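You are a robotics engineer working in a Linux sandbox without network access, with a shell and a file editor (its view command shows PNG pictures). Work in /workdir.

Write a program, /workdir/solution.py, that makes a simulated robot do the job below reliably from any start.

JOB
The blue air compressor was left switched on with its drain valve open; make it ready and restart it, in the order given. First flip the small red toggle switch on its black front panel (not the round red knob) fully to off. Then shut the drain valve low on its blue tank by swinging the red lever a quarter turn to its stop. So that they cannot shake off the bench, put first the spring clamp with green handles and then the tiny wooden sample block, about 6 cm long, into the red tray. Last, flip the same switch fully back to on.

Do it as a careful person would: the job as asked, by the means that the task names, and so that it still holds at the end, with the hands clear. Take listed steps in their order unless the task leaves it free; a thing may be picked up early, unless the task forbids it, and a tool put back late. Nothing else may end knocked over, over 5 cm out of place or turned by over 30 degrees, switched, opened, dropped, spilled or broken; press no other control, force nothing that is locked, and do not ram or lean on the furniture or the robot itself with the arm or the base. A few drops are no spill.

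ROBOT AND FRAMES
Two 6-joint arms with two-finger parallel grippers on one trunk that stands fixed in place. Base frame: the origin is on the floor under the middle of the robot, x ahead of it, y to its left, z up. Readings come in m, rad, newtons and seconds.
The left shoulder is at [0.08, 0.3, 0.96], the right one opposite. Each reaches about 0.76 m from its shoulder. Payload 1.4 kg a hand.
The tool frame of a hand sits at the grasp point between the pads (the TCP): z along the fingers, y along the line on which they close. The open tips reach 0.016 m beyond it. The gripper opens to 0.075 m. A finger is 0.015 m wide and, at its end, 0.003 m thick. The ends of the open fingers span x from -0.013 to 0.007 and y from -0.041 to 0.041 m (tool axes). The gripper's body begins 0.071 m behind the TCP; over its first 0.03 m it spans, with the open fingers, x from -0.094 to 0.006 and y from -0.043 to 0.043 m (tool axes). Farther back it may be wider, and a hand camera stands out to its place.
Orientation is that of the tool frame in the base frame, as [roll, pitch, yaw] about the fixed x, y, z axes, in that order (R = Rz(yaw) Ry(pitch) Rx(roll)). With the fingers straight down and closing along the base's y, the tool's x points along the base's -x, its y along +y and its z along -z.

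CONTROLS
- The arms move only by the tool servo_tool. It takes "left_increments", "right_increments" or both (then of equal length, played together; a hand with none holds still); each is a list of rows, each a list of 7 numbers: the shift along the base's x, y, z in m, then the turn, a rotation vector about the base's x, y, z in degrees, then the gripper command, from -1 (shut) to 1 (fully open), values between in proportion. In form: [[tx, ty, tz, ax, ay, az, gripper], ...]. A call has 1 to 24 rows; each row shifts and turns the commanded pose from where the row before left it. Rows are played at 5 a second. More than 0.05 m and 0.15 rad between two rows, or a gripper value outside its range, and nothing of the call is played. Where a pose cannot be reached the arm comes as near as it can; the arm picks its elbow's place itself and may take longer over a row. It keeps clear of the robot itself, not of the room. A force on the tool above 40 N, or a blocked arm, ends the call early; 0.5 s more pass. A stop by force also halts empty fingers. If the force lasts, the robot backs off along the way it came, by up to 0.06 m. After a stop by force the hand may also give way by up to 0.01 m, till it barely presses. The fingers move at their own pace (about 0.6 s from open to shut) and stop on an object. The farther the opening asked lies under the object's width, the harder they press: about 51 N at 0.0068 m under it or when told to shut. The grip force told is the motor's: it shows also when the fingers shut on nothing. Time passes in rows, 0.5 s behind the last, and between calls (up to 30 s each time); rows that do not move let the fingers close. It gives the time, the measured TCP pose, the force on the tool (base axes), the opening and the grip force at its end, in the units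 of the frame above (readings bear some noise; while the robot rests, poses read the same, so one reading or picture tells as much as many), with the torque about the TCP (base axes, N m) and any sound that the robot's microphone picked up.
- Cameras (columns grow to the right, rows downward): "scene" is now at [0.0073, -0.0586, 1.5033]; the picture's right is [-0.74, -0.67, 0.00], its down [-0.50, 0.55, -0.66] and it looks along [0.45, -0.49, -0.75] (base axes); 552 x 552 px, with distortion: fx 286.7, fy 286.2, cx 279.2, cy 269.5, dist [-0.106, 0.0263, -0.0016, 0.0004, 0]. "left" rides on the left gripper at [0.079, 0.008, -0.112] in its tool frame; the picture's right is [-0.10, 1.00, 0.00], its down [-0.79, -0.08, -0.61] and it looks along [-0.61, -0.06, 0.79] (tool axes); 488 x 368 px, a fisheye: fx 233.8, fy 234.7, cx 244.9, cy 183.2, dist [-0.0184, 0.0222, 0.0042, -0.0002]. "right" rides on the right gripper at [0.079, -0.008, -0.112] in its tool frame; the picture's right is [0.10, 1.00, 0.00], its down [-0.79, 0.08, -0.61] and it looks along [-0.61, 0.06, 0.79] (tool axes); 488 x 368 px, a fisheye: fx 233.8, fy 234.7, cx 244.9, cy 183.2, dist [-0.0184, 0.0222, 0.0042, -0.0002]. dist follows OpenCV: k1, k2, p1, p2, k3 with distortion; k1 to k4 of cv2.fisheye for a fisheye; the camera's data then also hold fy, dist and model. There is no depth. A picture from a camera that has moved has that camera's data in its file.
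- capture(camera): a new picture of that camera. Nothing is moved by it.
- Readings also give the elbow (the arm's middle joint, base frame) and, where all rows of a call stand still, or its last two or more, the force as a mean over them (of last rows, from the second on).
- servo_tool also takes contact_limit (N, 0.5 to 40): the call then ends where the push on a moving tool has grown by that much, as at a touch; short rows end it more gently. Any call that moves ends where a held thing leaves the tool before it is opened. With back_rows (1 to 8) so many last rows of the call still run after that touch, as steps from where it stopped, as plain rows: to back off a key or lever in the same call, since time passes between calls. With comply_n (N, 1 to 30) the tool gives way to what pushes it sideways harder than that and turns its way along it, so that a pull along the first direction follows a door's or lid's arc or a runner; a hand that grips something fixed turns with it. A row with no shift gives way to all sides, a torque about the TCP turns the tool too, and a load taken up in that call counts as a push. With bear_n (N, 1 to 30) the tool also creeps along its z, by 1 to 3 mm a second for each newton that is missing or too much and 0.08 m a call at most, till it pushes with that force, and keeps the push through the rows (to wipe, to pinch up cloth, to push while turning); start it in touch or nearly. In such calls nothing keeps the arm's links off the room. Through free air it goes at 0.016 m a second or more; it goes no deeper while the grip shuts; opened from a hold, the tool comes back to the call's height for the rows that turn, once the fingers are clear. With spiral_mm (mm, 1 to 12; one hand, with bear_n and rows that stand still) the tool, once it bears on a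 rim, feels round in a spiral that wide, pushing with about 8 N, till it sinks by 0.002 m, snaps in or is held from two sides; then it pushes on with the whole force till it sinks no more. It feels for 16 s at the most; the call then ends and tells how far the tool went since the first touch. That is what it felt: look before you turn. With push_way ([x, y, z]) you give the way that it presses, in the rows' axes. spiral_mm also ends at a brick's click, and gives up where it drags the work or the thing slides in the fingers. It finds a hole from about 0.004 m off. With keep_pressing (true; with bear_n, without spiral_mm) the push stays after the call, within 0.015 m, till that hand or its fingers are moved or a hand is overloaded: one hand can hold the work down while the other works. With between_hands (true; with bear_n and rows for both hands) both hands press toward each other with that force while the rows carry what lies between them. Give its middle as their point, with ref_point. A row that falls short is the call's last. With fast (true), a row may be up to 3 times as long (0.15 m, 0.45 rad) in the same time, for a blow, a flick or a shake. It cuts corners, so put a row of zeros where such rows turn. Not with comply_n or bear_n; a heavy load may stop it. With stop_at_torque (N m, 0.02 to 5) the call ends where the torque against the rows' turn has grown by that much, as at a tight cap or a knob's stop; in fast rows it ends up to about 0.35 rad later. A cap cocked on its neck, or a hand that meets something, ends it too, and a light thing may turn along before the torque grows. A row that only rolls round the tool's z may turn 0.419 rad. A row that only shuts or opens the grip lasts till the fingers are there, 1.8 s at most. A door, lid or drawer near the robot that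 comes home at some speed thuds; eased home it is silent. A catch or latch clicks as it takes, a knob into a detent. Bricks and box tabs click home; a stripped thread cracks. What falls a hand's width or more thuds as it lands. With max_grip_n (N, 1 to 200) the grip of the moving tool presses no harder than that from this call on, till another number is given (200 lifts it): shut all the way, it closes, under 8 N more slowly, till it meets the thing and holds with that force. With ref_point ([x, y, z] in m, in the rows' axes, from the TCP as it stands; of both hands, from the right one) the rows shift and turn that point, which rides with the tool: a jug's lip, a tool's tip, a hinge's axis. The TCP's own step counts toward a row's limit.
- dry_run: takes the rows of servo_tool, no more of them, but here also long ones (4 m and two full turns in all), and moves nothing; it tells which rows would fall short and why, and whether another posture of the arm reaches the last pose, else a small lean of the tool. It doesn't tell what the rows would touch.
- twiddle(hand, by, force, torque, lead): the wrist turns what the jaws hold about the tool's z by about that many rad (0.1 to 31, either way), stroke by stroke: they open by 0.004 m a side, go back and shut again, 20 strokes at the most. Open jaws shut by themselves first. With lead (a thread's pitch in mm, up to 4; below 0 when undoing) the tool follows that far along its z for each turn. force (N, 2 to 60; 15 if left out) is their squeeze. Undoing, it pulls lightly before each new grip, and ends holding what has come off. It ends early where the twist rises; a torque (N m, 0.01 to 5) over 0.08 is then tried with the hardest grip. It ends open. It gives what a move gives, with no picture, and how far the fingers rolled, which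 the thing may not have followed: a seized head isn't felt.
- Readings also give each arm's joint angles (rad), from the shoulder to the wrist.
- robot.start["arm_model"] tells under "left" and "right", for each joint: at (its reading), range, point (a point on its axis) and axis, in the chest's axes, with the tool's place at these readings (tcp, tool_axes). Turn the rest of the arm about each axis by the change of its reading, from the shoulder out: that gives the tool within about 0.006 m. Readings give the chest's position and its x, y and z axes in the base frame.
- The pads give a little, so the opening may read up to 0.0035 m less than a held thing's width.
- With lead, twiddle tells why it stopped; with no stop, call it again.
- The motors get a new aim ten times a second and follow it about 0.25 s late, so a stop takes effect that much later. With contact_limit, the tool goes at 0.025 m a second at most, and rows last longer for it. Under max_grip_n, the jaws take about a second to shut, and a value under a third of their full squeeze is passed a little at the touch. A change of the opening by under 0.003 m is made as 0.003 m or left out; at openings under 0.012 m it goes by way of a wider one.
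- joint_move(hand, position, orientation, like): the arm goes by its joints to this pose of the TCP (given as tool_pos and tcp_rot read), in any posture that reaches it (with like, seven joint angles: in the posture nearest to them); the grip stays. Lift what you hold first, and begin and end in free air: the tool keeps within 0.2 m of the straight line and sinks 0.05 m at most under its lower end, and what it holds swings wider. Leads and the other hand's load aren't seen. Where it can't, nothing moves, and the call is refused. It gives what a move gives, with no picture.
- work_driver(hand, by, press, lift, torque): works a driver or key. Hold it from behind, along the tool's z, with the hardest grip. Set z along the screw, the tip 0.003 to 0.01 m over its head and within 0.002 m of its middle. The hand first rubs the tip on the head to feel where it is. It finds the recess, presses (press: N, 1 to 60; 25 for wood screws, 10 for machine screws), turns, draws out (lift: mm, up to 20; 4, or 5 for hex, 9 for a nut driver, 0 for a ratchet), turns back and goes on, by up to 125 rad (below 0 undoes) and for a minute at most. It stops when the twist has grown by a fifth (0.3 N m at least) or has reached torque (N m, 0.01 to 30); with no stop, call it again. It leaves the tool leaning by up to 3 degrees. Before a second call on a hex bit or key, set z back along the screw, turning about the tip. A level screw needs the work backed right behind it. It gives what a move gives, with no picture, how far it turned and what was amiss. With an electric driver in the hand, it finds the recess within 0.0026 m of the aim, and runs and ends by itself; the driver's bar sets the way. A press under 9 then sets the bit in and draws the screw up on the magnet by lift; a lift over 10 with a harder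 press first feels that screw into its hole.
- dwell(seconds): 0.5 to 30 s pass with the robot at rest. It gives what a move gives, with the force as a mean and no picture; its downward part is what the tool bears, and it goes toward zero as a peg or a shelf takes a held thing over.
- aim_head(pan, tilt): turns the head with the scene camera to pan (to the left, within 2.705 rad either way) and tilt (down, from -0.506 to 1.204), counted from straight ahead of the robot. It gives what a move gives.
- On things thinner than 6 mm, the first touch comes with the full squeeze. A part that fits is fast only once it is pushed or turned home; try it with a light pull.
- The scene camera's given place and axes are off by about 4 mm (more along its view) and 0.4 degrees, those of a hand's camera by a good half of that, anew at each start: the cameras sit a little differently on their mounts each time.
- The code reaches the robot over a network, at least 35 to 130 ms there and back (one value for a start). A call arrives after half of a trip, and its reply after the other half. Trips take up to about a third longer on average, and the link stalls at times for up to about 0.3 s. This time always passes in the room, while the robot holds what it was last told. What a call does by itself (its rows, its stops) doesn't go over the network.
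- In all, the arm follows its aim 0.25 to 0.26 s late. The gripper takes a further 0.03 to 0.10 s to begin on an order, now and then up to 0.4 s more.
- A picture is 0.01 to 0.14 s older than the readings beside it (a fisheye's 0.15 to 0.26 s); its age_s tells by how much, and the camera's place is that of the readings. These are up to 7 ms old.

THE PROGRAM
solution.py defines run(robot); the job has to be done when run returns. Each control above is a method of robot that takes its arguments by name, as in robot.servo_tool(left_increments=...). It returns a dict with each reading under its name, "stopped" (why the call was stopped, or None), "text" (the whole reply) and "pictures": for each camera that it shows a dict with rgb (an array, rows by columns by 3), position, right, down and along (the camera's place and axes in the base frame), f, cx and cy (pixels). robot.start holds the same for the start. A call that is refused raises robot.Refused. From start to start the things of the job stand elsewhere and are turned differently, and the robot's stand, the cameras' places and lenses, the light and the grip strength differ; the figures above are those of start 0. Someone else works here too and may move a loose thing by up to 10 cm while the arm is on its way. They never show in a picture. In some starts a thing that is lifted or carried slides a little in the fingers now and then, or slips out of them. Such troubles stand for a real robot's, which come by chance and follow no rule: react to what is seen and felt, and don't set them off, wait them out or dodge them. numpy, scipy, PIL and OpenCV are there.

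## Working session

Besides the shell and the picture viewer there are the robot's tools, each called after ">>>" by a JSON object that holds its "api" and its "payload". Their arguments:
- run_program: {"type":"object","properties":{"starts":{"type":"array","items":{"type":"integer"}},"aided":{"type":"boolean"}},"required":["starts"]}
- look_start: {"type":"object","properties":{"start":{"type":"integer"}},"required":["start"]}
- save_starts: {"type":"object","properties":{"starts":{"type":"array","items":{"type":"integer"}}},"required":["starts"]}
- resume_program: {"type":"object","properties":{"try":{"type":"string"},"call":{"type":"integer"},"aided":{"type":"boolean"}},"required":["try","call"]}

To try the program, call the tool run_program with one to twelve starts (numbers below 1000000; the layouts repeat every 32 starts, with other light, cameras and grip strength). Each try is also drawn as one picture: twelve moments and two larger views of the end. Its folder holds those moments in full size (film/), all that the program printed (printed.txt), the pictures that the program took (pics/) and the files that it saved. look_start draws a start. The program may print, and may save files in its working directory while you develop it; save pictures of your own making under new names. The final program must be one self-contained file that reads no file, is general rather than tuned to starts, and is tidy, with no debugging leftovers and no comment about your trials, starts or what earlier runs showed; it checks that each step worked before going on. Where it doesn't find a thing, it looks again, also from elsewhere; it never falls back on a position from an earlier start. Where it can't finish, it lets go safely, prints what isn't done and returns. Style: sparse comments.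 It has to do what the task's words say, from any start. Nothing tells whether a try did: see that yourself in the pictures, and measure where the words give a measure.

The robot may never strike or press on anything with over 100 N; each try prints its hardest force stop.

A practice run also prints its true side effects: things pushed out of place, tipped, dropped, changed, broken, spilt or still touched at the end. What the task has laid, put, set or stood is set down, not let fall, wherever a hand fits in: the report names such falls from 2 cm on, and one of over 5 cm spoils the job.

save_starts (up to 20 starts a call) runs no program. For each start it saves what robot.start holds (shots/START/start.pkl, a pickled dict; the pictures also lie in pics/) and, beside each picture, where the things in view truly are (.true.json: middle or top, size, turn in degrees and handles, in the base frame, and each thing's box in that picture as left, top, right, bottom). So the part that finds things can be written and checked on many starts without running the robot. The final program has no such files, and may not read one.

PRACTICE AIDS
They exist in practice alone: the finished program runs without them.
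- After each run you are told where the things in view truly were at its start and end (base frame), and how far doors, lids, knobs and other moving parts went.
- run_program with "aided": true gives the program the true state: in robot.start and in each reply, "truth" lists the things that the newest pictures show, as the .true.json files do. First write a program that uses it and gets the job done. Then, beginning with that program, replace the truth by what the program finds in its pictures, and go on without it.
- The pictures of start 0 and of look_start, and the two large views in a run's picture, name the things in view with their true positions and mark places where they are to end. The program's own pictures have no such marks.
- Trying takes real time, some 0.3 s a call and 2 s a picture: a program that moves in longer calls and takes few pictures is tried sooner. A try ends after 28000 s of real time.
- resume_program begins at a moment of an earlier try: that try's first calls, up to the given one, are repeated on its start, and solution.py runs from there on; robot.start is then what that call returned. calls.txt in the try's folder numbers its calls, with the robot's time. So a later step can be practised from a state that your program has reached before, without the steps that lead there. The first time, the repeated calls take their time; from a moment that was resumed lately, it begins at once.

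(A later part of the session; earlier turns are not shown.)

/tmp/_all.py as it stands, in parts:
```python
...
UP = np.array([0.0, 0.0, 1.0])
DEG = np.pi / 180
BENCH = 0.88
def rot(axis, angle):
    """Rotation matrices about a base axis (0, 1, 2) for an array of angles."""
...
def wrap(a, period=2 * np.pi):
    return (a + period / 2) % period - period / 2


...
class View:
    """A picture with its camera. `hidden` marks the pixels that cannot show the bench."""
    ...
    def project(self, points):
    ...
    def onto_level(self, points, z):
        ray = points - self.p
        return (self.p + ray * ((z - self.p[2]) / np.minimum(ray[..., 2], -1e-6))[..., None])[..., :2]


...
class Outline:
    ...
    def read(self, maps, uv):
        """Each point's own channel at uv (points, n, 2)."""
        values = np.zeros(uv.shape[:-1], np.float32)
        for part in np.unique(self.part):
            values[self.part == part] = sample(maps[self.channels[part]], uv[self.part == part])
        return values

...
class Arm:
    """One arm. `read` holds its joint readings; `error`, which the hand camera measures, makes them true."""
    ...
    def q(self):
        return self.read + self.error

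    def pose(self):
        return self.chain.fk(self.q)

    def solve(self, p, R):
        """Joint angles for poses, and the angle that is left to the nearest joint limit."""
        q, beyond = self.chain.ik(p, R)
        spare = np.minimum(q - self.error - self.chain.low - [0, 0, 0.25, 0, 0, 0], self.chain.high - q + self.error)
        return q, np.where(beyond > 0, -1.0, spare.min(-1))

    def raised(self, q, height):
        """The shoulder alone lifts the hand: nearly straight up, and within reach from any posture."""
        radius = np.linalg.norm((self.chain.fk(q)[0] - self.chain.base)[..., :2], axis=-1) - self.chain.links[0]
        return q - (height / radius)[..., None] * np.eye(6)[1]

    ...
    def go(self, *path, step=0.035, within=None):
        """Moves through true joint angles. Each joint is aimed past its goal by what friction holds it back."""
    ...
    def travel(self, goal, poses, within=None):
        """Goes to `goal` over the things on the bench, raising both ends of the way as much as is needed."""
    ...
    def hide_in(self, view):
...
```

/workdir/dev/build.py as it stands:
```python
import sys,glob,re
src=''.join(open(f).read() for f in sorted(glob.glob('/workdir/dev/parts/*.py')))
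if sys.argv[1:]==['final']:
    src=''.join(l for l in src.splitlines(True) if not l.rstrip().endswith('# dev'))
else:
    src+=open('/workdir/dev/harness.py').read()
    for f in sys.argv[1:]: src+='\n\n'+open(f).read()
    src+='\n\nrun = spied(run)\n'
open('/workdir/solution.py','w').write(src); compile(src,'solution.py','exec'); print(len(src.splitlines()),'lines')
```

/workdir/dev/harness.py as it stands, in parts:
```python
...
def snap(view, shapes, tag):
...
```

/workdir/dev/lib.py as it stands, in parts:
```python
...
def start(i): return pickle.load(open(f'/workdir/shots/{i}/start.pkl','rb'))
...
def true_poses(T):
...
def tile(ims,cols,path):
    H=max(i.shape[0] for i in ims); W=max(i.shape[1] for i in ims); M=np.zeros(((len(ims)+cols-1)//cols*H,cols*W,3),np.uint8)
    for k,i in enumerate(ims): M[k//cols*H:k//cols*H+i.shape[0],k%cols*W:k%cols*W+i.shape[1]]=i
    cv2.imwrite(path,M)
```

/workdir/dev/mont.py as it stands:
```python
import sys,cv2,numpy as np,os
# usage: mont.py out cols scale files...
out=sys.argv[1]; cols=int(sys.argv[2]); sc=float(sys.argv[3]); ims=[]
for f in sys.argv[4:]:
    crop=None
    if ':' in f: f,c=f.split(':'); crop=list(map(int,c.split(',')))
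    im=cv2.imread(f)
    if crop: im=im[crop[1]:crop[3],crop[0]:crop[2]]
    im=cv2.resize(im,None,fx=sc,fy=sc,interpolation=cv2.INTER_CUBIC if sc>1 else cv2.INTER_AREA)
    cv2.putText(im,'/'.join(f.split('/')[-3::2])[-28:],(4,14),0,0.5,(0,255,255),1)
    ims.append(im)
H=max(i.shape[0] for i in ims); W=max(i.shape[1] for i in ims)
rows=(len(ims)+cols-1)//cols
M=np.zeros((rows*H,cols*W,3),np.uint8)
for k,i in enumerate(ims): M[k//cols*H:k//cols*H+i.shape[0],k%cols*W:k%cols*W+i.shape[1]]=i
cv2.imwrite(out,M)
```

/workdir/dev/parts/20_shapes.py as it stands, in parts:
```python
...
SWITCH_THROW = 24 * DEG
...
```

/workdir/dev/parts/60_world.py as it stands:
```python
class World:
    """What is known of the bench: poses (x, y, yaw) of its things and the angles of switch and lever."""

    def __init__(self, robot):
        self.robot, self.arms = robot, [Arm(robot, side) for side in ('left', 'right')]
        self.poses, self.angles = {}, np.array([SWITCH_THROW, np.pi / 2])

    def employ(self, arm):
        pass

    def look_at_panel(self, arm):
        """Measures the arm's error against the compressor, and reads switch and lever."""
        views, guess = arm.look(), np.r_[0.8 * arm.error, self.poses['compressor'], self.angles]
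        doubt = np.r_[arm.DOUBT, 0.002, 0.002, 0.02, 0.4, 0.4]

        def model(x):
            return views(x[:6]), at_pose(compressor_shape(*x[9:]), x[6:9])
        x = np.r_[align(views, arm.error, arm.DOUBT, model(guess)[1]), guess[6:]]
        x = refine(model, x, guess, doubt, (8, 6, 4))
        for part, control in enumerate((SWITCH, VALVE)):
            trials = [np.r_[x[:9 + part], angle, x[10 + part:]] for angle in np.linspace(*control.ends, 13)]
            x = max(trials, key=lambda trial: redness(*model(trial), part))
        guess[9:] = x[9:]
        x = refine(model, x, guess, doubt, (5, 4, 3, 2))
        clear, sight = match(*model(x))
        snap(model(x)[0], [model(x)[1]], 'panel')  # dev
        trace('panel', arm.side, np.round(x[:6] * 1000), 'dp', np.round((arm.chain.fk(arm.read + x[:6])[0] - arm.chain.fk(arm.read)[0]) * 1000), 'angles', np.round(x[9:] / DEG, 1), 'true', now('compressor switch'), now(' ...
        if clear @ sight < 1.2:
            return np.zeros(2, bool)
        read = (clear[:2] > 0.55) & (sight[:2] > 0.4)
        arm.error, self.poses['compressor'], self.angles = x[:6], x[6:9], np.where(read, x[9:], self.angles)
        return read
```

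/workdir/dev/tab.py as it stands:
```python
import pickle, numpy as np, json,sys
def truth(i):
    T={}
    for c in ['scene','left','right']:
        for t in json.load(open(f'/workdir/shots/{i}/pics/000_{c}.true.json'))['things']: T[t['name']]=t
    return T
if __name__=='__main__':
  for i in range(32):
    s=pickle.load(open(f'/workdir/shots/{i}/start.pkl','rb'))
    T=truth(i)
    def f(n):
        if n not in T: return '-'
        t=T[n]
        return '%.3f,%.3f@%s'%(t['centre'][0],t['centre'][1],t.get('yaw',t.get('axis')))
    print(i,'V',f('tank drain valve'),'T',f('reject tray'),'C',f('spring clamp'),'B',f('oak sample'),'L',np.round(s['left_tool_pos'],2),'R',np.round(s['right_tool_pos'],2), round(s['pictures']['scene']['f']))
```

View /workdir/start0/pics/000_scene.png

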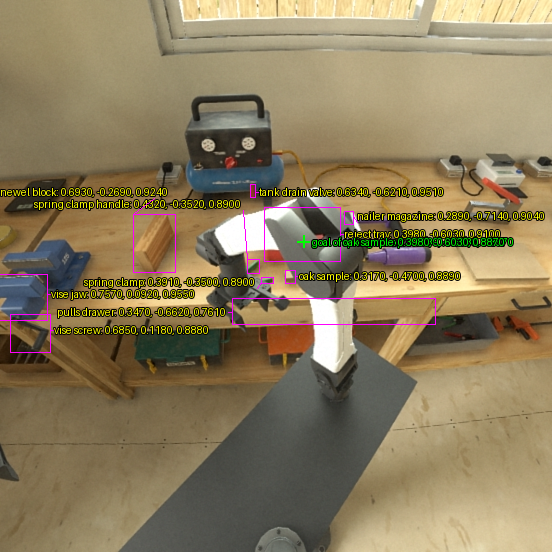

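```bash
cd /workdir && python - <<'E'
s=open('dev/parts/60_world.py').read()
old=s[s.index("    def __init__"):s.index("    def look_at_panel")]
new='''    def __init__(self, robot):
        self.robot, self.arms = robot, [Arm(robot, side) for side in ('left', 'right')]
        self.poses, self.angles = {}, np.array([SWITCH_THROW, np.pi / 2])
        self.eye = View(robot.start['pictures']['scene'])
        self.centre = self.eye.onto_level(self.eye.p + self.eye.R[:, 2], BENCH)

    def rest(self, arm):
        """A posture high up and off to the side of the work."""
        dx, dy = self.centre - arm.chain.base[:2]
        return np.array([np.clip(np.arctan2(dy, dx) + arm.sign * 70 * DEG, -1.6, 1.6), -0.5, 1.75, 0.55, 0, 0])

    def wake(self):
        for arm in self.arms:
            p, R = arm.pose()
            lifted = arm.solve(p + np.linspace(0, max(BENCH + 0.1 - p[2], 0), 3)[1:, None] * UP, R)[0]
            arm.go(*lifted, arm.raised(lifted[-1], 0.12), np.r_[arm.q[0], self.rest(arm)[1:]], self.rest(arm))

    def employ(self, arm):
        """Parks all arms but this one."""
        for other in self.arms:
            if other is not arm and np.abs(other.q - self.rest(other)).max() > 0.25:
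                other.travel(self.rest(other), self.poses)

    def overview(self, spot):
        """A picture of the head camera, aimed at a spot on the bench."""
        self.robot.aim_head(pan=float(np.arctan2(spot[1], spot[0])),
                            tilt=float(min(np.arctan2(self.eye.p[2] - BENCH, np.hypot(*spot)), 1.2)))
        self.robot.dwell(seconds=0.5)
        view = View(self.robot.capture(camera='scene')['pictures']['scene'])
        for arm in self.arms:
            arm.hide_in(view)
        return view

'''
open('dev/parts/60_world.py','w').write(s.replace(old,new))
E
cat > dev/exp6.py <<'E'
def run(robot):
    w = World(robot); w.wake()
    v = w.overview(w.centre)
    snap(v, [], 'scene')
    print(w.centre, [np.round(a.pose()[0], 2) for a in w.arms])
E
python dev/build.py dev/exp6.py
python - <<'E'
import sys; sys.path.insert(0,'/workdir/dev')
from lib import *
for i in range(32):
    s=start(i); v=View(s['pictures']['scene']); c=v.onto_level(v.p+v.R[:,2],BENCH); P=true_poses(truth(i)); cp=P['compressor']
    f=lambda p: (rot(2,-cp[2])[:2,:2]@(p[:2]-cp[:2])).round(2)
    print(i,cp.round(2),'look',f(c),' '.join('%s %s %.0f'%(k[:2],f(P[k]),wrap(P[k][2]-cp[2])/DEG) for k in ('tray','clamp','block','timber') if k in P))
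E
```

```text
915 lines
0 [ 0.68 -0.58 -0.79] look [-0.3  -0.13] tr [-0.19 -0.21] 90 cl [-0.36 -0.02] 120 bl [-0.34 -0.18] 93 ti [-0.21  0.23] -10
1 [ 0.74  0.22 -0.  ] look [-0.16 -0.06] tr [-0.19 -0.22] 90 cl [-0.24  0.05] 156 bl [-0.36 -0.12] -127 ti [-0.21  0.23] -10
2 [ 0.74  0.12 -0.  ] look [-0.11 -0.19] tr [-0.19 -0.22] 90 cl [-0.28  0.04] -113 bl [-0.34 -0.12] 176 ti [-0.21  0.23] -10
3 [ 0.74  0.07 -0.  ] look [-0.28 -0.19] tr [-0.19 -0.21] 90 cl [-0.28  0.06] -172 bl [-0.35 -0.06] -78 ti [-0.21  0.23] -10
4 [ 0.74  0.17 -0.  ] look [-0.18 -0.09] tr [-0.19 -0.21] 90 cl [-0.29  0.01] -139 bl [-0.34 -0.2 ] -143 ti [-0.21  0.23] -10
5 [ 0.74  0.22 -0.  ] look [-0.14 -0.05] tr [-0.19 -0.22] 90 cl [-0.39  0.02] -64 bl [-0.17 -0.05] 133 ti [-0.21  0.23] -10
6 [ 0.7   0.17 -0.  ] look [-0.13 -0.13] tr [-0.19 -0.21] 90 cl [-0.17  0.06] -39 bl [-0.31 -0.22] 57 ti [-0.21  0.23] -10
7 [0.58 0.68 0.79] look [-0.32 -0.12] tr [-0.19 -0.21] 90 cl [-0.27 -0.02] -1 bl [-0.39 -0.22] 96 ti [-0.21  0.23] -10
8 [ 0.74  0.07 -0.  ] look [-0.23 -0.08] tr [-0.19 -0.21] 90 cl [-0.25  0.09] -52 bl [-0.35 -0.16] -102 ti [-0.21  0.23] -10
9 [ 0.74  0.02 -0.  ] look [-0.26 -0.2 ] tr [-0.19 -0.22] 90 cl [-0.28  0.04] -124 bl [-0.38 -0.18] -140 ti [-0.21  0.23] -10
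10 [ 0.68 -0.58 -0.79] look [-0.09 -0.25] tr [-0.19 -0.21] 90 cl [-0.28  0.02] 85 bl [-0.32 -0.21] -144 ti [-0.21  0.23] -10
11 [ 0.74  0.22 -0.  ] look [-0.21 -0.06] tr [-0.19 -0.22] 90 cl [-0.32  0.06] 54 bl [-0.34 -0.12] 125 ti [-0.21  0.23] -10
12 [0.58 0.68 0.79] look [-0.06 -0.23] tr [-0.19 -0.21] 90 cl [-0.3   0.13] 177 ti [-0.21  0.23] -10
13 [ 0.74  0.02 -0.  ] look [-0.12  0.02] tr [-0.19 -0.22] 90 cl [-0.33  0.1 ] 62 bl [-0.31 -0.2 ] 71 ti [-0.21  0.23] -10
14 [ 0.74  0.07 -0.  ] look [-0.03 -0.17] tr [-0.19 -0.21] 90 cl [-0.24  0.04] 14 bl [-0.35 -0.02] -131 ti [-0.21  0.23] -10
15 [ 0.74  0.07 -0.  ] look [-0.27 -0.05] tr [-0.19 -0.21] 90 cl [-0.3   0.09] -112 bl [-0.36 -0.12] -27 ti [-0.21  0.23] -10
16 [ 0.7  -0.03 -0.  ] look [-0.27 -0.23] tr [-0.23 -0.24] 0 cl [-0.21  0.  ] 18 bl [-0.39 -0.13] 65 ti [-0.21  0.23] -10
17 [0.51 0.75 0.79] look [-0.19 -0.16] tr [-0.19 -0.21] 90 cl [-0.39 -0.01] -94 bl [-0.32 -0.14] -165
18 [ 0.7   0.12 -0.  ] look [-0.11 -0.12] tr [-0.19 -0.22] 90 cl [-0.3   0.05] 67 bl [-0.34 -0.14] -144 ti [-0.21  0.23] -10
19 [ 0.7   0.07 -0.  ] look [-0.1  -0.05] tr [-0.19 -0.21] 90 cl [-0.21  0.03] 47 bl [-0.36 -0.22] -42 ti [-0.21  0.23] -10
20 [ 0.74  0.22 -0.  ] look [-0.18 -0.16] tr [-0.19 -0.22] 90 cl [-0.4  -0.05] -102 bl [-0.33 -0.17] -142 ti [-0.21  0.23] -10
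21 [ 0.7   0.07 -0.  ] look [-0.   -0.05] tr [-0.19 -0.21] 90 cl [-0.21  0.08] 151 bl [-0.34 -0.22] -166 ti [-0.21  0.23] -10
22 [ 0.74  0.12 -0.  ] look [-0.24 -0.08] tr [-0.19 -0.22] 90 cl [-0.25  0.06] 70 bl [-0.33 -0.08] -19 ti [-0.21  0.23] -10
23 [ 0.74  0.02 -0.  ] look [-0.12 -0.2 ] tr [-0.19 -0.22] 90 cl [-0.23  0.03] -118 bl [-0.36 -0.  ] -122 ti [-0.21  0.23] -10
24 [ 0.74  0.02 -0.  ] look [-0.18 -0.09] tr [-0.19 -0.22] 90 cl [-0.27  0.03] 43 bl [-0.33 -0.12] 26 ti [-0.21  0.23] -10
25 [ 0.74  0.12 -0.  ] look [-0.16 -0.21] tr [-0.19 -0.22] 90 cl [-0.24 -0.  ] -26 bl [-0.39 -0.08] 118 ti [-0.21  0.23] -10
26 [ 0.74  0.22 -0.  ] look [0.01 0.12] tr [-0.19 -0.22] 90 cl [-0.29  0.13] -5 bl [-0.22 -0.01] 58 ti [-0.21  0.23] -10
27 [ 0.74  0.02 -0.  ] look [-0.1  -0.12] tr [-0.19 -0.22] 90 cl [-0.17  0.07] 41 bl [-0.33 -0.17] 173 ti [-0.21  0.23] -10
28 [ 0.74  0.12 -0.  ] look [-0.03 -0.08] tr [-0.19 -0.22] 90 cl [-0.2   0.01] -62 bl [-0.38 -0.16] -44 ti [-0.21  0.23] -10
29 [ 0.74  0.22 -0.  ] look [-0.03  0.03] tr [-0.19 -0.22] 90 cl [-0.18  0.07] 81 bl [-0.38 -0.07] 70 ti [-0.21  0.23] -10
30 [ 0.74  0.07 -0.  ] look [-0.21 -0.05] tr [-0.2 -0.2] 98 cl [-0.19  0.08] -26 bl [-0.34 -0.23] 73 ti [-0.21  0.23] -10
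31 [ 0.74  0.07 -0.  ] look [ 0.03 -0.13] tr [-0.19 -0.21] 90 cl [-0.17  0.07] -12 bl [-0.31 -0.18] -98 ti [-0.21  0.23] -10
```

>>> {"api": "run_program", "payload": {"starts": [0,7,9,4]}}

```text
start 0: the program ran to its end; ended at 14 s after 6 calls; force stops 0; side effects: none; picture: runs/008_start0/film.png
truly, at the start (base frame, m): tank drain valve middle [0.634, -0.621, 0.951], turned to 90.0 degrees (shut 0.0, open 90.0); spring clamp middle [0.391, -0.35, 0.89], turned 75.0 degrees; reject tray middle [0.398, -0.603, 0.91], turned 45.0 degrees; oak sample middle [0.317, -0.47, 0.889], turned 48.0 degrees; spring clamp handle middle [0.432, -0.352, 0.89], turned to -0.0 degrees (shut 0.0, open 38.0); vise screw middle [0.685, 0.118, 0.888], turned to 3547.5 degrees (shut 0.0, open 7200.0); pulls drawer middle [0.347, -0.662, 0.761], slid to 0.0 (shut 0.0, open 0.328); newel block middle [0.693, -0.269, 0.924], turned -55.0 degrees; nailer magazine middle [0.289, -0.714, 0.904], slid to 0.0 (shut 0.0, open 0.11); vise jaw middle [0.757, 0.092, 0.955], slid to 0.0493 (shut 0.0, open 0.1)
truly, at the end (base frame, m): tank drain valve middle [0.634, -0.621, 0.951], turned to 90.0 degrees (shut 0.0, open 90.0); spring clamp middle [0.391, -0.35, 0.89], turned 75.0 degrees; reject tray middle [0.398, -0.603, 0.91], turned 45.0 degrees; oak sample middle [0.317, -0.47, 0.889], turned 48.0 degrees; nailer trigger middle [0.162, -0.749, 0.906], slid to -0.0 (shut 0.0, open 0.006); brad nailer middle [0.206, -0.765, 0.906], turned 45.0 degrees; nailer magazine middle [0.289, -0.714, 0.904], slid to 0.0 (shut 0.0, open 0.11); nailer magazine catch middle [0.345, -0.751, 0.906], turned to -0.0 degrees (shut 0.0, open 14.0); niche back middle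 [-0.12, -0.94, 0.886], turned -138.0 degrees; vise screw middle [0.685, 0.118, 0.888], turned to 3547.5 degrees (shut 0.0, open 7200.0)
truly, parts that move: tank drain valve turns from 0 (shut) to 90 (open) degrees: 90 at the start, 90 to 90 on the way, 90 at the end; spring clamp handle turns from 0 (shut) to 38 (open) degrees: -0 at the start, -0 to -0 on the way, -0 at the end; vise screw turns from 0 (shut) to 7200 (open) degrees: 3547.5 at the start, 3547.5 to 3547.5 on the way, 3547.5 at the end; pulls drawer slides from 0 (shut) to 328 (open) mm: 0 at the start, 0 to 0 on the way, 0 at the end; nailer magazine slides from 0 (shut) to 110 (open) mm: 0 at the start, 0 to 0 on the way, 0 at the end; vise jaw slides from 0 (shut) to 100 (open) mm: 49.3 at the start, 49.3 to 49.3 on the way, 49.3 at the end; air regulator knob turns from -90 (shut) to 90 (open) degrees: 45 at the start, 45 to 45 on the way, 45 at the end; safety valve ring slides from 0 (shut) to 8 (open) mm: -0 at the start, -0 to -0 on the way, -0 at the end
[ 0.379 -0.467] [array([0.42, 0.32, 1.17]), array([ 0.05, -0.66,  1.17])]

start 7: the program ran to its end; ended at 14 s after 6 calls; force stops 0; side effects: none; picture: runs/008_start7/film.png
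truly, at the start (base frame, m): compressor switch middle [0.637, 0.609, 1.064], turned to 24.0 degrees (shut -24.0, open 24.0); tank drain valve middle [0.621, 0.634, 0.951], turned to 90.0 degrees (shut 0.0, open 90.0); spring clamp middle [0.385, 0.482, 0.89], turned 44.0 degrees; reject tray middle [0.603, 0.398, 0.91], turned 135.0 degrees; oak sample middle [0.468, 0.252, 0.889], turned 141.0 degrees; spring clamp handle middle [0.419, 0.459, 0.89], turned to -0.0 degrees (shut 0.0, open 38.0); nailer safety nose middle [0.624, 0.211, 0.906], slid to -0.0 (shut 0.0, open 0.006); pulls drawer middle [0.662, 0.347, 0.761], slid to 0.0 (shut 0.0, open 0.328); newel block middle [0.269, 0.693, 0.924], turned 35.0 degrees; nailer magazine middle [0.714, 0.289, 0.904], slid to 0.0 (shut 0.0, open 0.11)
truly, at the end (base frame, m): compressor switch middle [0.637, 0.609, 1.064], turned to 23.9 degrees (shut -24.0, open 24.0); tank drain valve middle [0.621, 0.634, 0.951], turned to 90.0 degrees (shut 0.0, open 90.0); spring clamp middle [0.385, 0.482, 0.89], turned 44.0 degrees; reject tray middle [0.603, 0.398, 0.91], turned 135.0 degrees; oak sample middle [0.468, 0.252, 0.889], turned 141.0 degrees; newel block middle [0.269, 0.693, 0.924], turned 35.0 degrees; vise jaw middle [-0.092, 0.757, 0.955], slid to 0.0493 (shut 0.0, open 0.1); vise screw middle [-0.118, 0.685, 0.888], turned to 3547.5 degrees (shut 0.0, open 7200.0); safety valve ring middle [0.498, 0.739, 1.058], slid to -0.0 (shut 0.0, open 0.008); hinges drawer middle [0.227, 0.782, 0.761], slid to 0.0 (shut 0.0, open 0.328); spring clamp handle middle [0.419, 0.459, 0.89], turned to -0.0 degrees (shut 0.0, open 38.0)
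truly, parts that move: compressor switch turns from -24 (shut) to 24 (open) degrees: 24 at the start, 23.9 to 24 on the way, 23.9 at the end; tank drain valve turns from 0 (shut) to 90 (open) degrees: 90 at the start, 90 to 90 on the way, 90 at the end; spring clamp handle turns from 0 (shut) to 38 (open) degrees: -0 at the start, -0 to -0 on the way, -0 at the end; nailer safety nose slides from 0 (shut) to 6 (open) mm: -0 at the start, -0 to -0 on the way, -0 at the end; pulls drawer slides from 0 (shut) to 328 (open) mm: 0 at the start, 0 to 0 on the way, 0 at the end; nailer magazine slides from 0 (shut) to 110 (open) mm: 0 at the start, 0 to 0 on the way, 0 at the end; air regulator knob turns from -90 (shut) to 90 (open) degrees: 45 at the start, 45 to 45 on the way, 45 at the end; nailer trigger slides from 0 (shut) to 6 (open) mm: -0 at the start, -0 to -0 on the way, -0 at the end
[0.439 0.374] [array([0.12, 0.65, 1.17]), array([ 0.41, -0.36,  1.17])]

start 9: the program ran to its end; ended at 13 s after 6 calls; force stops 0; side effects: none; picture: runs/008_start9/film.png
truly, at the start (base frame, m): compressor switch middle [0.731, -0.07, 1.064], turned to 24.0 degrees (shut -24.0, open 24.0); tank drain valve middle [0.737, -0.04, 0.951], turned to 90.0 degrees (shut 0.0, open 90.0); spring clamp middle [0.495, 0.056, 0.89], turned -124.0 degrees; reject tray middle [0.558, -0.195, 0.91], turned 90.0 degrees; oak sample middle [0.361, -0.164, 0.889], turned -140.0 degrees; vise screw middle [0.251, 0.518, 0.888], turned to 3547.5 degrees (shut 0.0, open 7200.0); newel block middle [0.53, 0.25, 0.924], turned -10.0 degrees; brad nailer middle [0.537, -0.445, 0.906], turned 90.0 degrees; nailer magazine middle [0.56, -0.351, 0.904], slid to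 0.0 (shut 0.0, open 0.11); vise jaw middle [0.32, 0.55, 0.955], slid to 0.0493 (shut 0.0, open 0.1); spring clamp handle middle [0.458, 0.071, 0.89], turned to -0.0 degrees (shut 0.0, open 38.0); pulls drawer middle [0.564, -0.273, 0.761], slid to 0.0 (shut 0.0, open 0.328); hinges drawer middle [0.564, 0.343, 0.761], slid to 0.0 (shut 0.0, open 0.328)
truly, at the end (base frame, m): compressor switch middle [0.731, -0.07, 1.064], turned to 23.9 degrees (shut -24.0, open 24.0); tank drain valve middle [0.737, -0.04, 0.951], turned to 90.0 degrees (shut 0.0, open 90.0); spring clamp middle [0.495, 0.056, 0.89], turned -124.0 degrees; reject tray middle [0.558, -0.195, 0.91], turned 90.0 degrees; oak sample middle [0.361, -0.164, 0.889], turned -140.0 degrees; vise jaw middle [0.32, 0.55, 0.955], slid to 0.0493 (shut 0.0, open 0.1); vise screw middle [0.251, 0.518, 0.888], turned to 3547.5 degrees (shut 0.0, open 7200.0); newel block middle [0.53, 0.25, 0.924], turned -10.0 degrees; nailer trigger middle [0.494, -0.465, 0.906], slid to -0.0 (shut 0.0, open 0.006); brad nailer middle [0.537, -0.445, 0.906], turned 90.0 degrees; niche back middle [0.43, -0.8, 0.886], turned -93.0 degrees
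truly, parts that move: compressor switch turns from -24 (shut) to 24 (open) degrees: 24 at the start, 23.9 to 24 on the way, 23.9 at the end; tank drain valve turns from 0 (shut) to 90 (open) degrees: 90 at the start, 90 to 90 on the way, 90 at the end; vise screw turns from 0 (shut) to 7200 (open) degrees: 3547.5 at the start, 3547.5 to 3547.5 on the way, 3547.5 at the end; nailer magazine slides from 0 (shut) to 110 (open) mm: 0 at the start, 0 to 0 on the way, 0 at the end; vise jaw slides from 0 (shut) to 100 (open) mm: 49.3 at the start, 49.3 to 49.3 on the way, 49.3 at the end; spring clamp handle turns from 0 (shut) to 38 (open) degrees: -0 at the start, -0 to -0 on the way, -0 at the end; pulls drawer slides from 0 (shut) to 328 (open) mm: 0 at the start, 0 to 0 on the way, 0 at the end; hinges drawer slides from 0 (shut) to 328 (open) mm: 0 at the start, 0 to 0 on the way, 0 at the end
[ 0.488 -0.181] [array([0.39, 0.43, 1.18]), array([ 0.27, -0.59,  1.17])]

start 4: the program ran to its end; ended at 13 s after 6 calls; force stops 0; side effects: none; picture: runs/008_start4/film.png
truly, at the start (base frame, m): compressor switch middle [0.731, 0.08, 1.064], turned to 24.0 degrees (shut -24.0, open 24.0); tank drain valve middle [0.737, 0.11, 0.951], turned to 90.0 degrees (shut 0.0, open 90.0); spring clamp middle [0.484, 0.176, 0.89], turned -139.0 degrees; reject tray middle [0.558, -0.045, 0.91], turned 90.0 degrees; oak sample middle [0.402, -0.033, 0.889], turned -143.0 degrees; nailer safety nose middle [0.44, -0.192, 0.906], slid to -0.0 (shut 0.0, open 0.006); spring clamp handle middle [0.451, 0.2, 0.89], turned to -0.0 degrees (shut 0.0, open 38.0); nailer trigger middle [0.494, -0.315, 0.906], slid to -0.0 (shut 0.0, open 0.006); brad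 nailer middle [0.537, -0.295, 0.906], turned 90.0 degrees; newel block middle [0.53, 0.4, 0.924], turned -10.0 degrees; nailer magazine middle [0.56, -0.201, 0.904], slid to 0.0 (shut 0.0, open 0.11); pulls drawer middle [0.564, -0.123, 0.761], slid to 0.0 (shut 0.0, open 0.328); nailer magazine catch middle [0.625, -0.186, 0.906], turned to -0.0 degrees (shut 0.0, open 14.0); hinges drawer middle [0.564, 0.493, 0.761], slid to 0.0 (shut 0.0, open 0.328); niche back middle [0.43, -0.65, 0.886], turned -93.0 degrees
truly, at the end (base frame, m): compressor switch middle [0.731, 0.08, 1.064], turned to 23.9 degrees (shut -24.0, open 24.0); tank drain valve middle [0.737, 0.11, 0.951], turned to 90.0 degrees (shut 0.0, open 90.0); spring clamp middle [0.484, 0.176, 0.89], turned -139.0 degrees; reject tray middle [0.558, -0.045, 0.91], turned 90.0 degrees; oak sample middle [0.402, -0.033, 0.889], turned -143.0 degrees; vise jaw middle [0.32, 0.7, 0.955], slid to 0.0493 (shut 0.0, open 0.1); vise screw middle [0.251, 0.668, 0.888], turned to 3547.5 degrees (shut 0.0, open 7200.0); niche back middle [0.43, -0.65, 0.886], turned -93.0 degrees; newel block middle [0.53, 0.4, 0.924], turned -10.0 degrees; brad nailer middle [0.537, -0.295, 0.906], turned 90.0 degrees; nailer trigger middle [0.494, -0.315, 0.906], slid to -0.0 (shut 0.0, open 0.006); staple gun lever middle [0.631, -0.704, 1.004], turned to -0.0 degrees (shut 0.0, open 24.0); nailer safety nose middle [0.44, -0.192, 0.906], slid to -0.0 (shut 0.0, open 0.006); staple gun middle [0.63, -0.708, 0.927], turned -100.0 degrees
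truly, parts that move: compressor switch turns from -24 (shut) to 24 (open) degrees: 24 at the start, 23.9 to 24 on the way, 23.9 at the end; tank drain valve turns from 0 (shut) to 90 (open) degrees: 90 at the start, 90 to 90 on the way, 90 at the end; nailer safety nose slides from 0 (shut) to 6 (open) mm: -0 at the start, -0 to -0 on the way, -0 at the end; spring clamp handle turns from 0 (shut) to 38 (open) degrees: -0 at the start, -0 to -0 on the way, -0 at the end; nailer trigger slides from 0 (shut) to 6 (open) mm: -0 at the start, -0 to -0 on the way, -0 at the end; nailer magazine slides from 0 (shut) to 110 (open) mm: 0 at the start, 0 to 0 on the way, 0 at the end; pulls drawer slides from 0 (shut) to 328 (open) mm: 0 at the start, 0 to 0 on the way, 0 at the end; nailer magazine catch turns from 0 (shut) to 14 (open) degrees: -0 at the start, -0 to -0 on the way, -0 at the end
[0.565 0.083] [array([0.31, 0.56, 1.17]), array([ 0.36, -0.49,  1.17])]
```

```bash
cd /workdir; ls runs/008_start0 runs/008_start0/pics; python dev/mont.py /tmp/m.png 2 1.4 runs/008_start0/fit_*.jpg runs/008_start7/fit_*.jpg runs/008_start9/fit_*.jpg runs/008_start4/fit_*.jpg
```

```text
runs/008_start0:
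calls.txt
film
film.png
fit_006_scene.jpg
log.pkl
pics
printed.txt
solution.py
trace.txt

runs/008_start0/pics:
000_left.json
000_left.png
000_right.json
000_right.png
000_scene.json
000_scene.png
008_scene.json
008_scene.png
```

View /tmp/m.png

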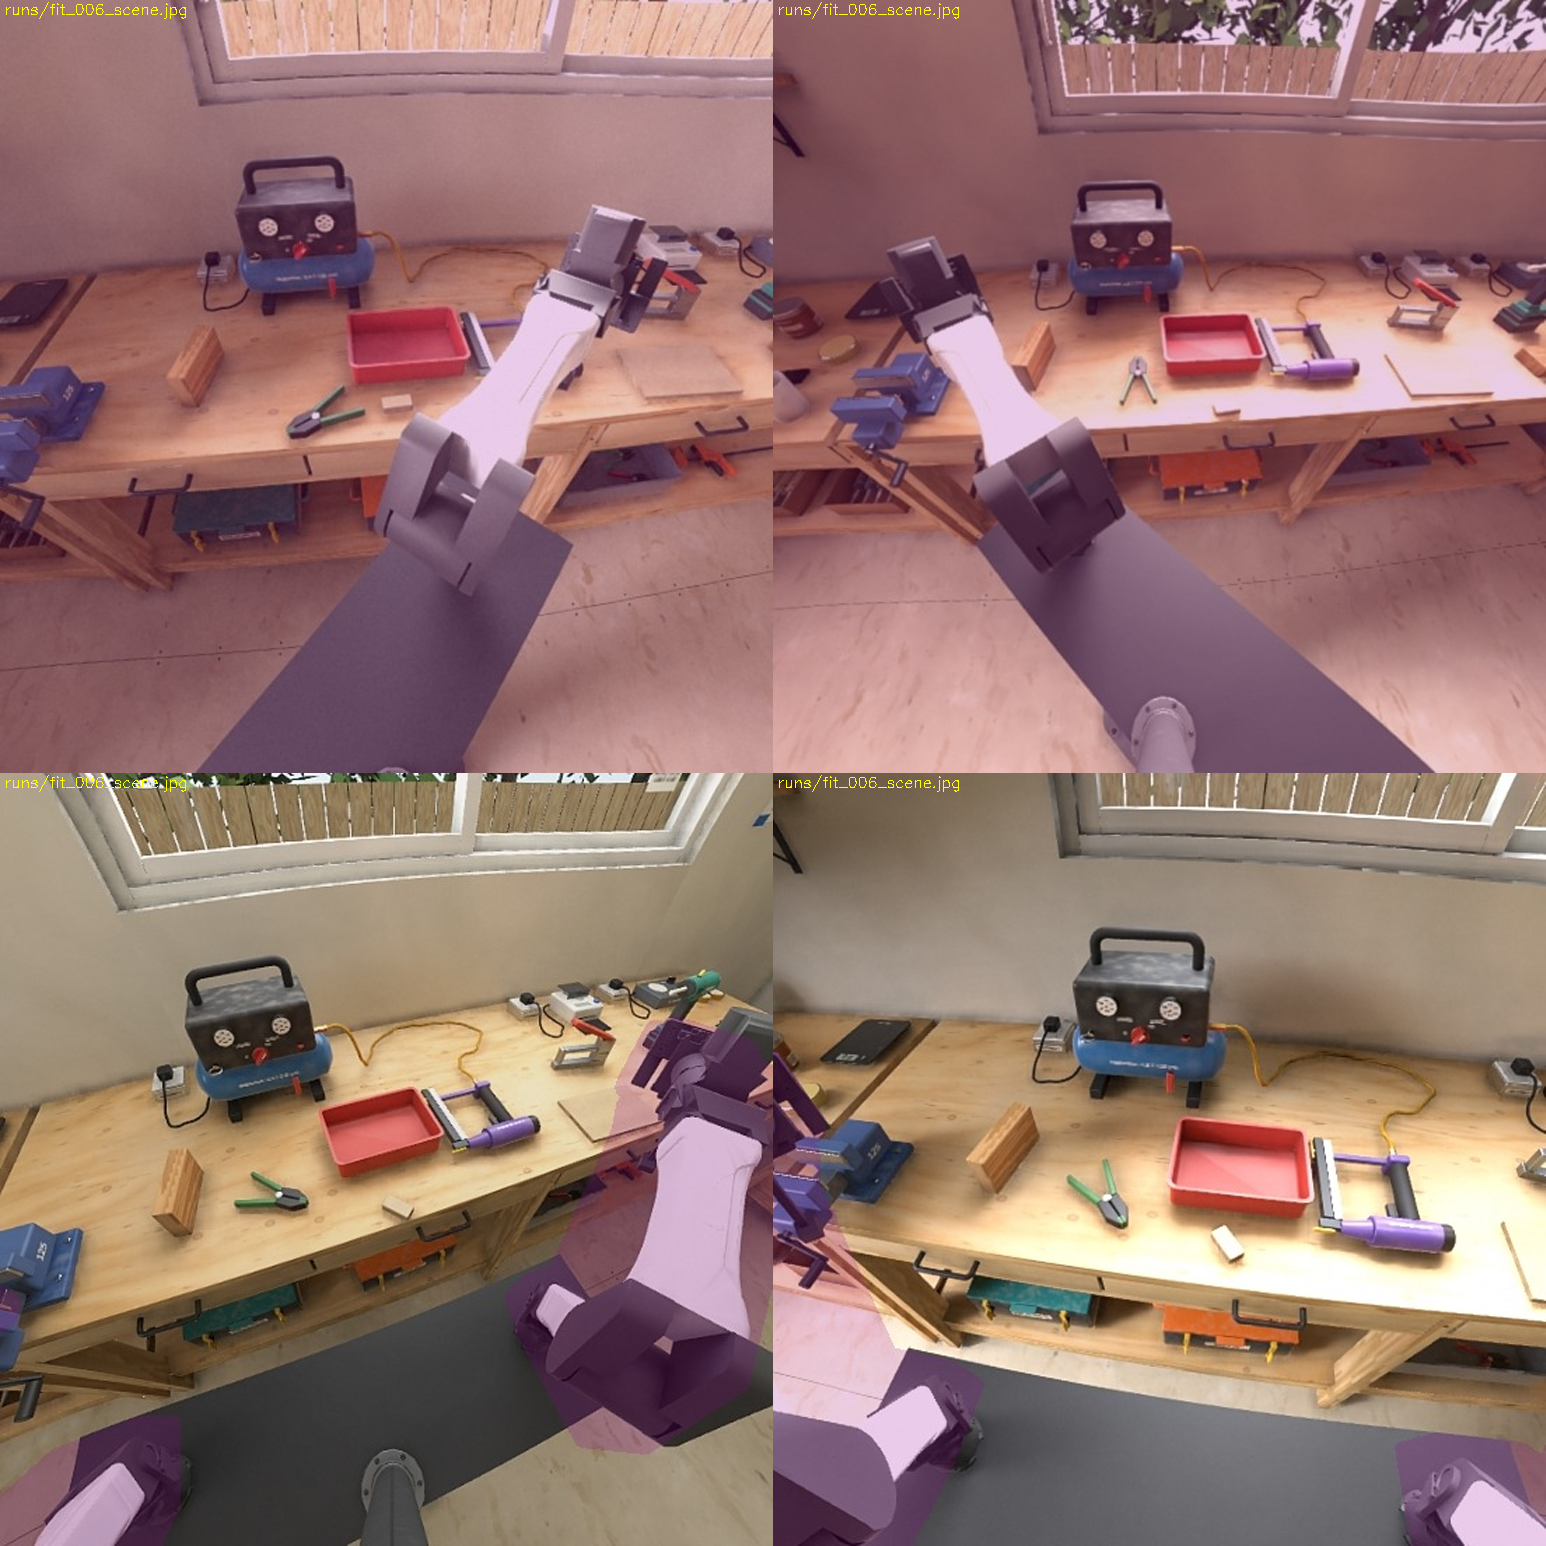

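>>> {"api": "save_starts", "payload": {"starts": [32,33,34,35,36,37,38,39,40,41,42,43,44,45,46,47,48,49,50,51]}}

```text
shots/32: start.pkl, pics/000_scene.true.json, pics/000_right.true.json, pics/000_left.true.json
shots/33: start.pkl, pics/000_scene.true.json, pics/000_right.true.json, pics/000_left.true.json
shots/34: start.pkl, pics/000_scene.true.json, pics/000_right.true.json, pics/000_left.true.json
shots/35: start.pkl, pics/000_scene.true.json, pics/000_right.true.json, pics/000_left.true.json
shots/36: start.pkl, pics/000_scene.true.json, pics/000_right.true.json, pics/000_left.true.json
shots/37: start.pkl, pics/000_scene.true.json, pics/000_right.true.json, pics/000_left.true.json
shots/38: start.pkl, pics/000_scene.true.json, pics/000_right.true.json, pics/000_left.true.json
shots/39: start.pkl, pics/000_scene.true.json, pics/000_right.true.json, pics/000_left.true.json
shots/40: start.pkl, pics/000_scene.true.json, pics/000_right.true.json, pics/000_left.true.json
shots/41: start.pkl, pics/000_scene.true.json, pics/000_right.true.json, pics/000_left.true.json
shots/42: start.pkl, pics/000_scene.true.json, pics/000_right.true.json, pics/000_left.true.json
shots/43: start.pkl, pics/000_scene.true.json, pics/000_right.true.json, pics/000_left.true.json
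shots/44: start.pkl, pics/000_scene.true.json, pics/000_right.true.json, pics/000_left.true.json
shots/45: start.pkl, pics/000_scene.true.json, pics/000_right.true.json, pics/000_left.true.json
shots/46: start.pkl, pics/000_scene.true.json, pics/000_right.true.json, pics/000_left.true.json
shots/47: start.pkl, pics/000_scene.true.json, pics/000_right.true.json, pics/000_left.true.json
shots/48: start.pkl, pics/000_scene.true.json, pics/000_right.true.json, pics/000_left.true.json
shots/49: start.pkl, pics/000_scene.true.json, pics/000_right.true.json, pics/000_left.true.json
shots/50: start.pkl, pics/000_scene.true.json, pics/000_right.true.json, pics/000_left.true.json
shots/51: start.pkl, pics/000_scene.true.json, pics/000_right.true.json, pics/000_left.true.json
```

>>> {"api": "save_starts", "payload": {"starts": [52,53,54,55,56,57,58,59,60,61,62,63,64,65,66,67,68,69,70,71]}}

```text
shots/52: start.pkl, pics/000_scene.true.json, pics/000_right.true.json, pics/000_left.true.json
shots/53: start.pkl, pics/000_scene.true.json, pics/000_right.true.json, pics/000_left.true.json
shots/54: start.pkl, pics/000_scene.true.json, pics/000_right.true.json, pics/000_left.true.json
shots/55: start.pkl, pics/000_scene.true.json, pics/000_right.true.json, pics/000_left.true.json
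shots/56: start.pkl, pics/000_scene.true.json, pics/000_right.true.json, pics/000_left.true.json
shots/57: start.pkl, pics/000_scene.true.json, pics/000_right.true.json, pics/000_left.true.json
shots/58: start.pkl, pics/000_scene.true.json, pics/000_right.true.json, pics/000_left.true.json
shots/59: start.pkl, pics/000_scene.true.json, pics/000_right.true.json, pics/000_left.true.json
shots/60: start.pkl, pics/000_scene.true.json, pics/000_right.true.json, pics/000_left.true.json
shots/61: start.pkl, pics/000_scene.true.json, pics/000_right.true.json, pics/000_left.true.json
shots/62: start.pkl, pics/000_scene.true.json, pics/000_right.true.json, pics/000_left.true.json
shots/63: start.pkl, pics/000_scene.true.json, pics/000_right.true.json, pics/000_left.true.json
shots/64: start.pkl, pics/000_scene.true.json, pics/000_right.true.json, pics/000_left.true.json
shots/65: start.pkl, pics/000_scene.true.json, pics/000_right.true.json, pics/000_left.true.json
shots/66: start.pkl, pics/000_scene.true.json, pics/000_right.true.json, pics/000_left.true.json
shots/67: start.pkl, pics/000_scene.true.json, pics/000_right.true.json, pics/000_left.true.json
shots/68: start.pkl, pics/000_scene.true.json, pics/000_right.true.json, pics/000_left.true.json
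shots/69: start.pkl, pics/000_scene.true.json, pics/000_right.true.json, pics/000_left.true.json
shots/70: start.pkl, pics/000_scene.true.json, pics/000_right.true.json, pics/000_left.true.json
shots/71: start.pkl, pics/000_scene.true.json, pics/000_right.true.json, pics/000_left.true.json
```

```bash
cd /workdir && cat dev/tab.py dev/mont.py dev/blk.py
```

```text
import pickle, numpy as np, json,sys
def truth(i):
    T={}
    for c in ['scene','left','right']:
        for t in json.load(open(f'/workdir/shots/{i}/pics/000_{c}.true.json'))['things']: T[t['name']]=t
    return T
if __name__=='__main__':
  for i in range(32):
    s=pickle.load(open(f'/workdir/shots/{i}/start.pkl','rb'))
    T=truth(i)
    def f(n):
        if n not in T: return '-'
        t=T[n]
        return '%.3f,%.3f@%s'%(t['centre'][0],t['centre'][1],t.get('yaw',t.get('axis')))
    print(i,'V',f('tank drain valve'),'T',f('reject tray'),'C',f('spring clamp'),'B',f('oak sample'),'L',np.round(s['left_tool_pos'],2),'R',np.round(s['right_tool_pos'],2), round(s['pictures']['scene']['f']))
import sys,cv2,numpy as np,os
# usage: mont.py out cols scale files...
out=sys.argv[1]; cols=int(sys.argv[2]); sc=float(sys.argv[3]); ims=[]
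for f in sys.argv[4:]:
    crop=None
    if ':' in f: f,c=f.split(':'); crop=list(map(int,c.split(',')))
    im=cv2.imread(f)
    if crop: im=im[crop[1]:crop[3],crop[0]:crop[2]]
    im=cv2.resize(im,None,fx=sc,fy=sc,interpolation=cv2.INTER_CUBIC if sc>1 else cv2.INTER_AREA)
    cv2.putText(im,'/'.join(f.split('/')[-3::2])[-28:],(4,14),0,0.5,(0,255,255),1)
    ims.append(im)
H=max(i.shape[0] for i in ims); W=max(i.shape[1] for i in ims)
rows=(len(ims)+cols-1)//cols
M=np.zeros((rows*H,cols*W,3),np.uint8)
for k,i in enumerate(ims): M[k//cols*H:k//cols*H+i.shape[0],k%cols*W:k%cols*W+i.shape[1]]=i
cv2.imwrite(out,M)
import sys; sys.path.insert(0,'dev')
from cam import *
from tab import truth
import pickle
from scipy.optimize import least_squares
ims=[]
for i in range(32):
    T=truth(i)
    if 'oak sample' not in T: ims.append(np.zeros((160,160,3),np.uint8)); continue
    c=Cam(pickle.load(open(f'shots/{i}/start.pkl','rb'))['pictures']['scene']); u,v=c.project(T['oak sample']['centre']).round().astype(int)
    ims.append(cv2.resize(c.rgb[v-20:v+20,u-20:u+20,::-1],None,fx=4,fy=4,interpolation=cv2.INTER_CUBIC))
A=np.vstack([np.hstack(ims[k:k+8]) for k in range(0,32,8)])
c=load('runs/004_start4/pics/078_left')
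uv=(np.array([[515,62],[446,167],[316,251],[428,284],[441,88],[523,135]])+.5)/1.6-.5
def P(x):
    Q=np.array([[0.0616,0,0],[0,0,0.0],[-0.085,0.041,-0.003],[-0.085,-0.041,-0.003],[x[6],x[7],0],[x[6],-x[7],0]])
    return Rot.from_rotvec(x[3:6]).apply(Rot.from_euler('z',-139,degrees=True).apply(Q))+x[:3]
r=least_squares(lambda x:np.r_[(c.project(P(x))-uv).ravel(),x[3:6]*5],[0.46,0.184,0.9,0,0,0,0.03,0.02]); x=r.x; print(x.round(4),r.fun.round(1))
v,u=np.meshgrid(np.arange(0.06,-0.06,-0.00025),np.arange(0.07,-0.09,-0.00025))
G=Rot.from_rotvec(x[3:6]).apply(Rot.from_euler('z',-139,degrees=True).apply(np.stack([u,v,0*u],-1).reshape(-1,3)))+x[:3]
m=c.project(G).reshape(u.shape+(2,)).astype(np.float32); B=cv2.remap(c.rgb[:,:,::-1],m[...,0],m[...,1],cv2.INTER_CUBIC)
B[::40,::4]=(255,255,0); B[::4,::40]=(255,255,0)
cv2.imwrite('pics/z.png',np.hstack([A,B[:640]]))
```

```bash
cd /workdir && cat > dev/t9.py <<'E'
from lib import *
ims=[]
for i in range(72):
    T=truth(i)
    if 'oak sample' not in T: ims.append(np.zeros((128,128,3),np.uint8)); continue
    v=View(start(i)['pictures']['scene']); u,w=v.project(np.array(T['oak sample']['centre'])).round().astype(int)
    im=cv2.resize(v.rgb[w-21:w+21,u-21:u+21,::-1],(128,128),interpolation=cv2.INTER_CUBIC); cv2.putText(im,str(i),(2,12),0,0.45,(255,0,0),1); ims.append(im)
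tile(ims,12,'/tmp/m.png')
for i in (0,32,64,1,33,65,5,37,69):
    P=true_poses(truth(i)); print(i,{k:v.round(3).tolist() for k,v in P.items()}, truth(i).get('oak sample',{}).get('size'))
E
cd dev && python t9.py
```

```text
0 {'compressor': [0.682, -0.583, -0.785], 'tray': [0.398, -0.603, 0.785], 'block': [0.317, -0.47, 0.838], 'timber': [0.693, -0.269, -0.96], 'clamp': [0.415, -0.343, 1.309]} [0.06, 0.03, 0.019]
32 {'compressor': [0.682, -0.583, -0.785], 'tray': [0.398, -0.603, 0.785], 'block': [0.317, -0.47, 0.838], 'timber': [0.693, -0.269, -0.96], 'clamp': [0.415, -0.343, 1.309]} [0.06, 0.03, 0.019]
64 {'compressor': [0.682, -0.583, -0.785], 'tray': [0.398, -0.603, 0.785], 'block': [0.317, -0.47, 0.838], 'timber': [0.693, -0.269, -0.96], 'clamp': [0.415, -0.343, 1.309]} [0.06, 0.03, 0.019]
1 {'compressor': [0.745, 0.22, -0.0], 'tray': [0.558, 0.005, 1.571], 'block': [0.386, 0.098, -2.217], 'timber': [0.53, 0.45, -0.175], 'clamp': [0.501, 0.273, 2.723]} [0.06, 0.03, 0.019]
33 {'compressor': [0.745, 0.22, -0.0], 'tray': [0.558, 0.005, 1.571], 'block': [0.386, 0.098, -2.217], 'timber': [0.53, 0.45, -0.175], 'clamp': [0.501, 0.273, 2.723]} [0.06, 0.03, 0.019]
65 {'compressor': [0.745, 0.22, -0.0], 'tray': [0.558, 0.005, 1.571], 'block': [0.386, 0.098, -2.217], 'timber': [0.53, 0.45, -0.175], 'clamp': [0.501, 0.273, 2.723]} [0.06, 0.03, 0.019]
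5 {'compressor': [0.745, 0.22, -0.0], 'tray': [0.558, 0.005, 1.571], 'block': [0.576, 0.171, 2.321], 'timber': [0.53, 0.45, -0.175], 'clamp': [0.357, 0.245, -1.117]} [0.06, 0.03, 0.019]
37 {'compressor': [0.745, 0.22, -0.0], 'tray': [0.558, 0.005, 1.571], 'block': [0.576, 0.171, 2.321], 'timber': [0.53, 0.45, -0.175], 'clamp': [0.357, 0.245, -1.117]} [0.06, 0.03, 0.019]
69 {'compressor': [0.745, 0.22, -0.0], 'tray': [0.558, 0.005, 1.571], 'block': [0.576, 0.171, 2.321], 'timber': [0.53, 0.45, -0.175], 'clamp': [0.357, 0.245, -1.117]} [0.06, 0.03, 0.019]
```

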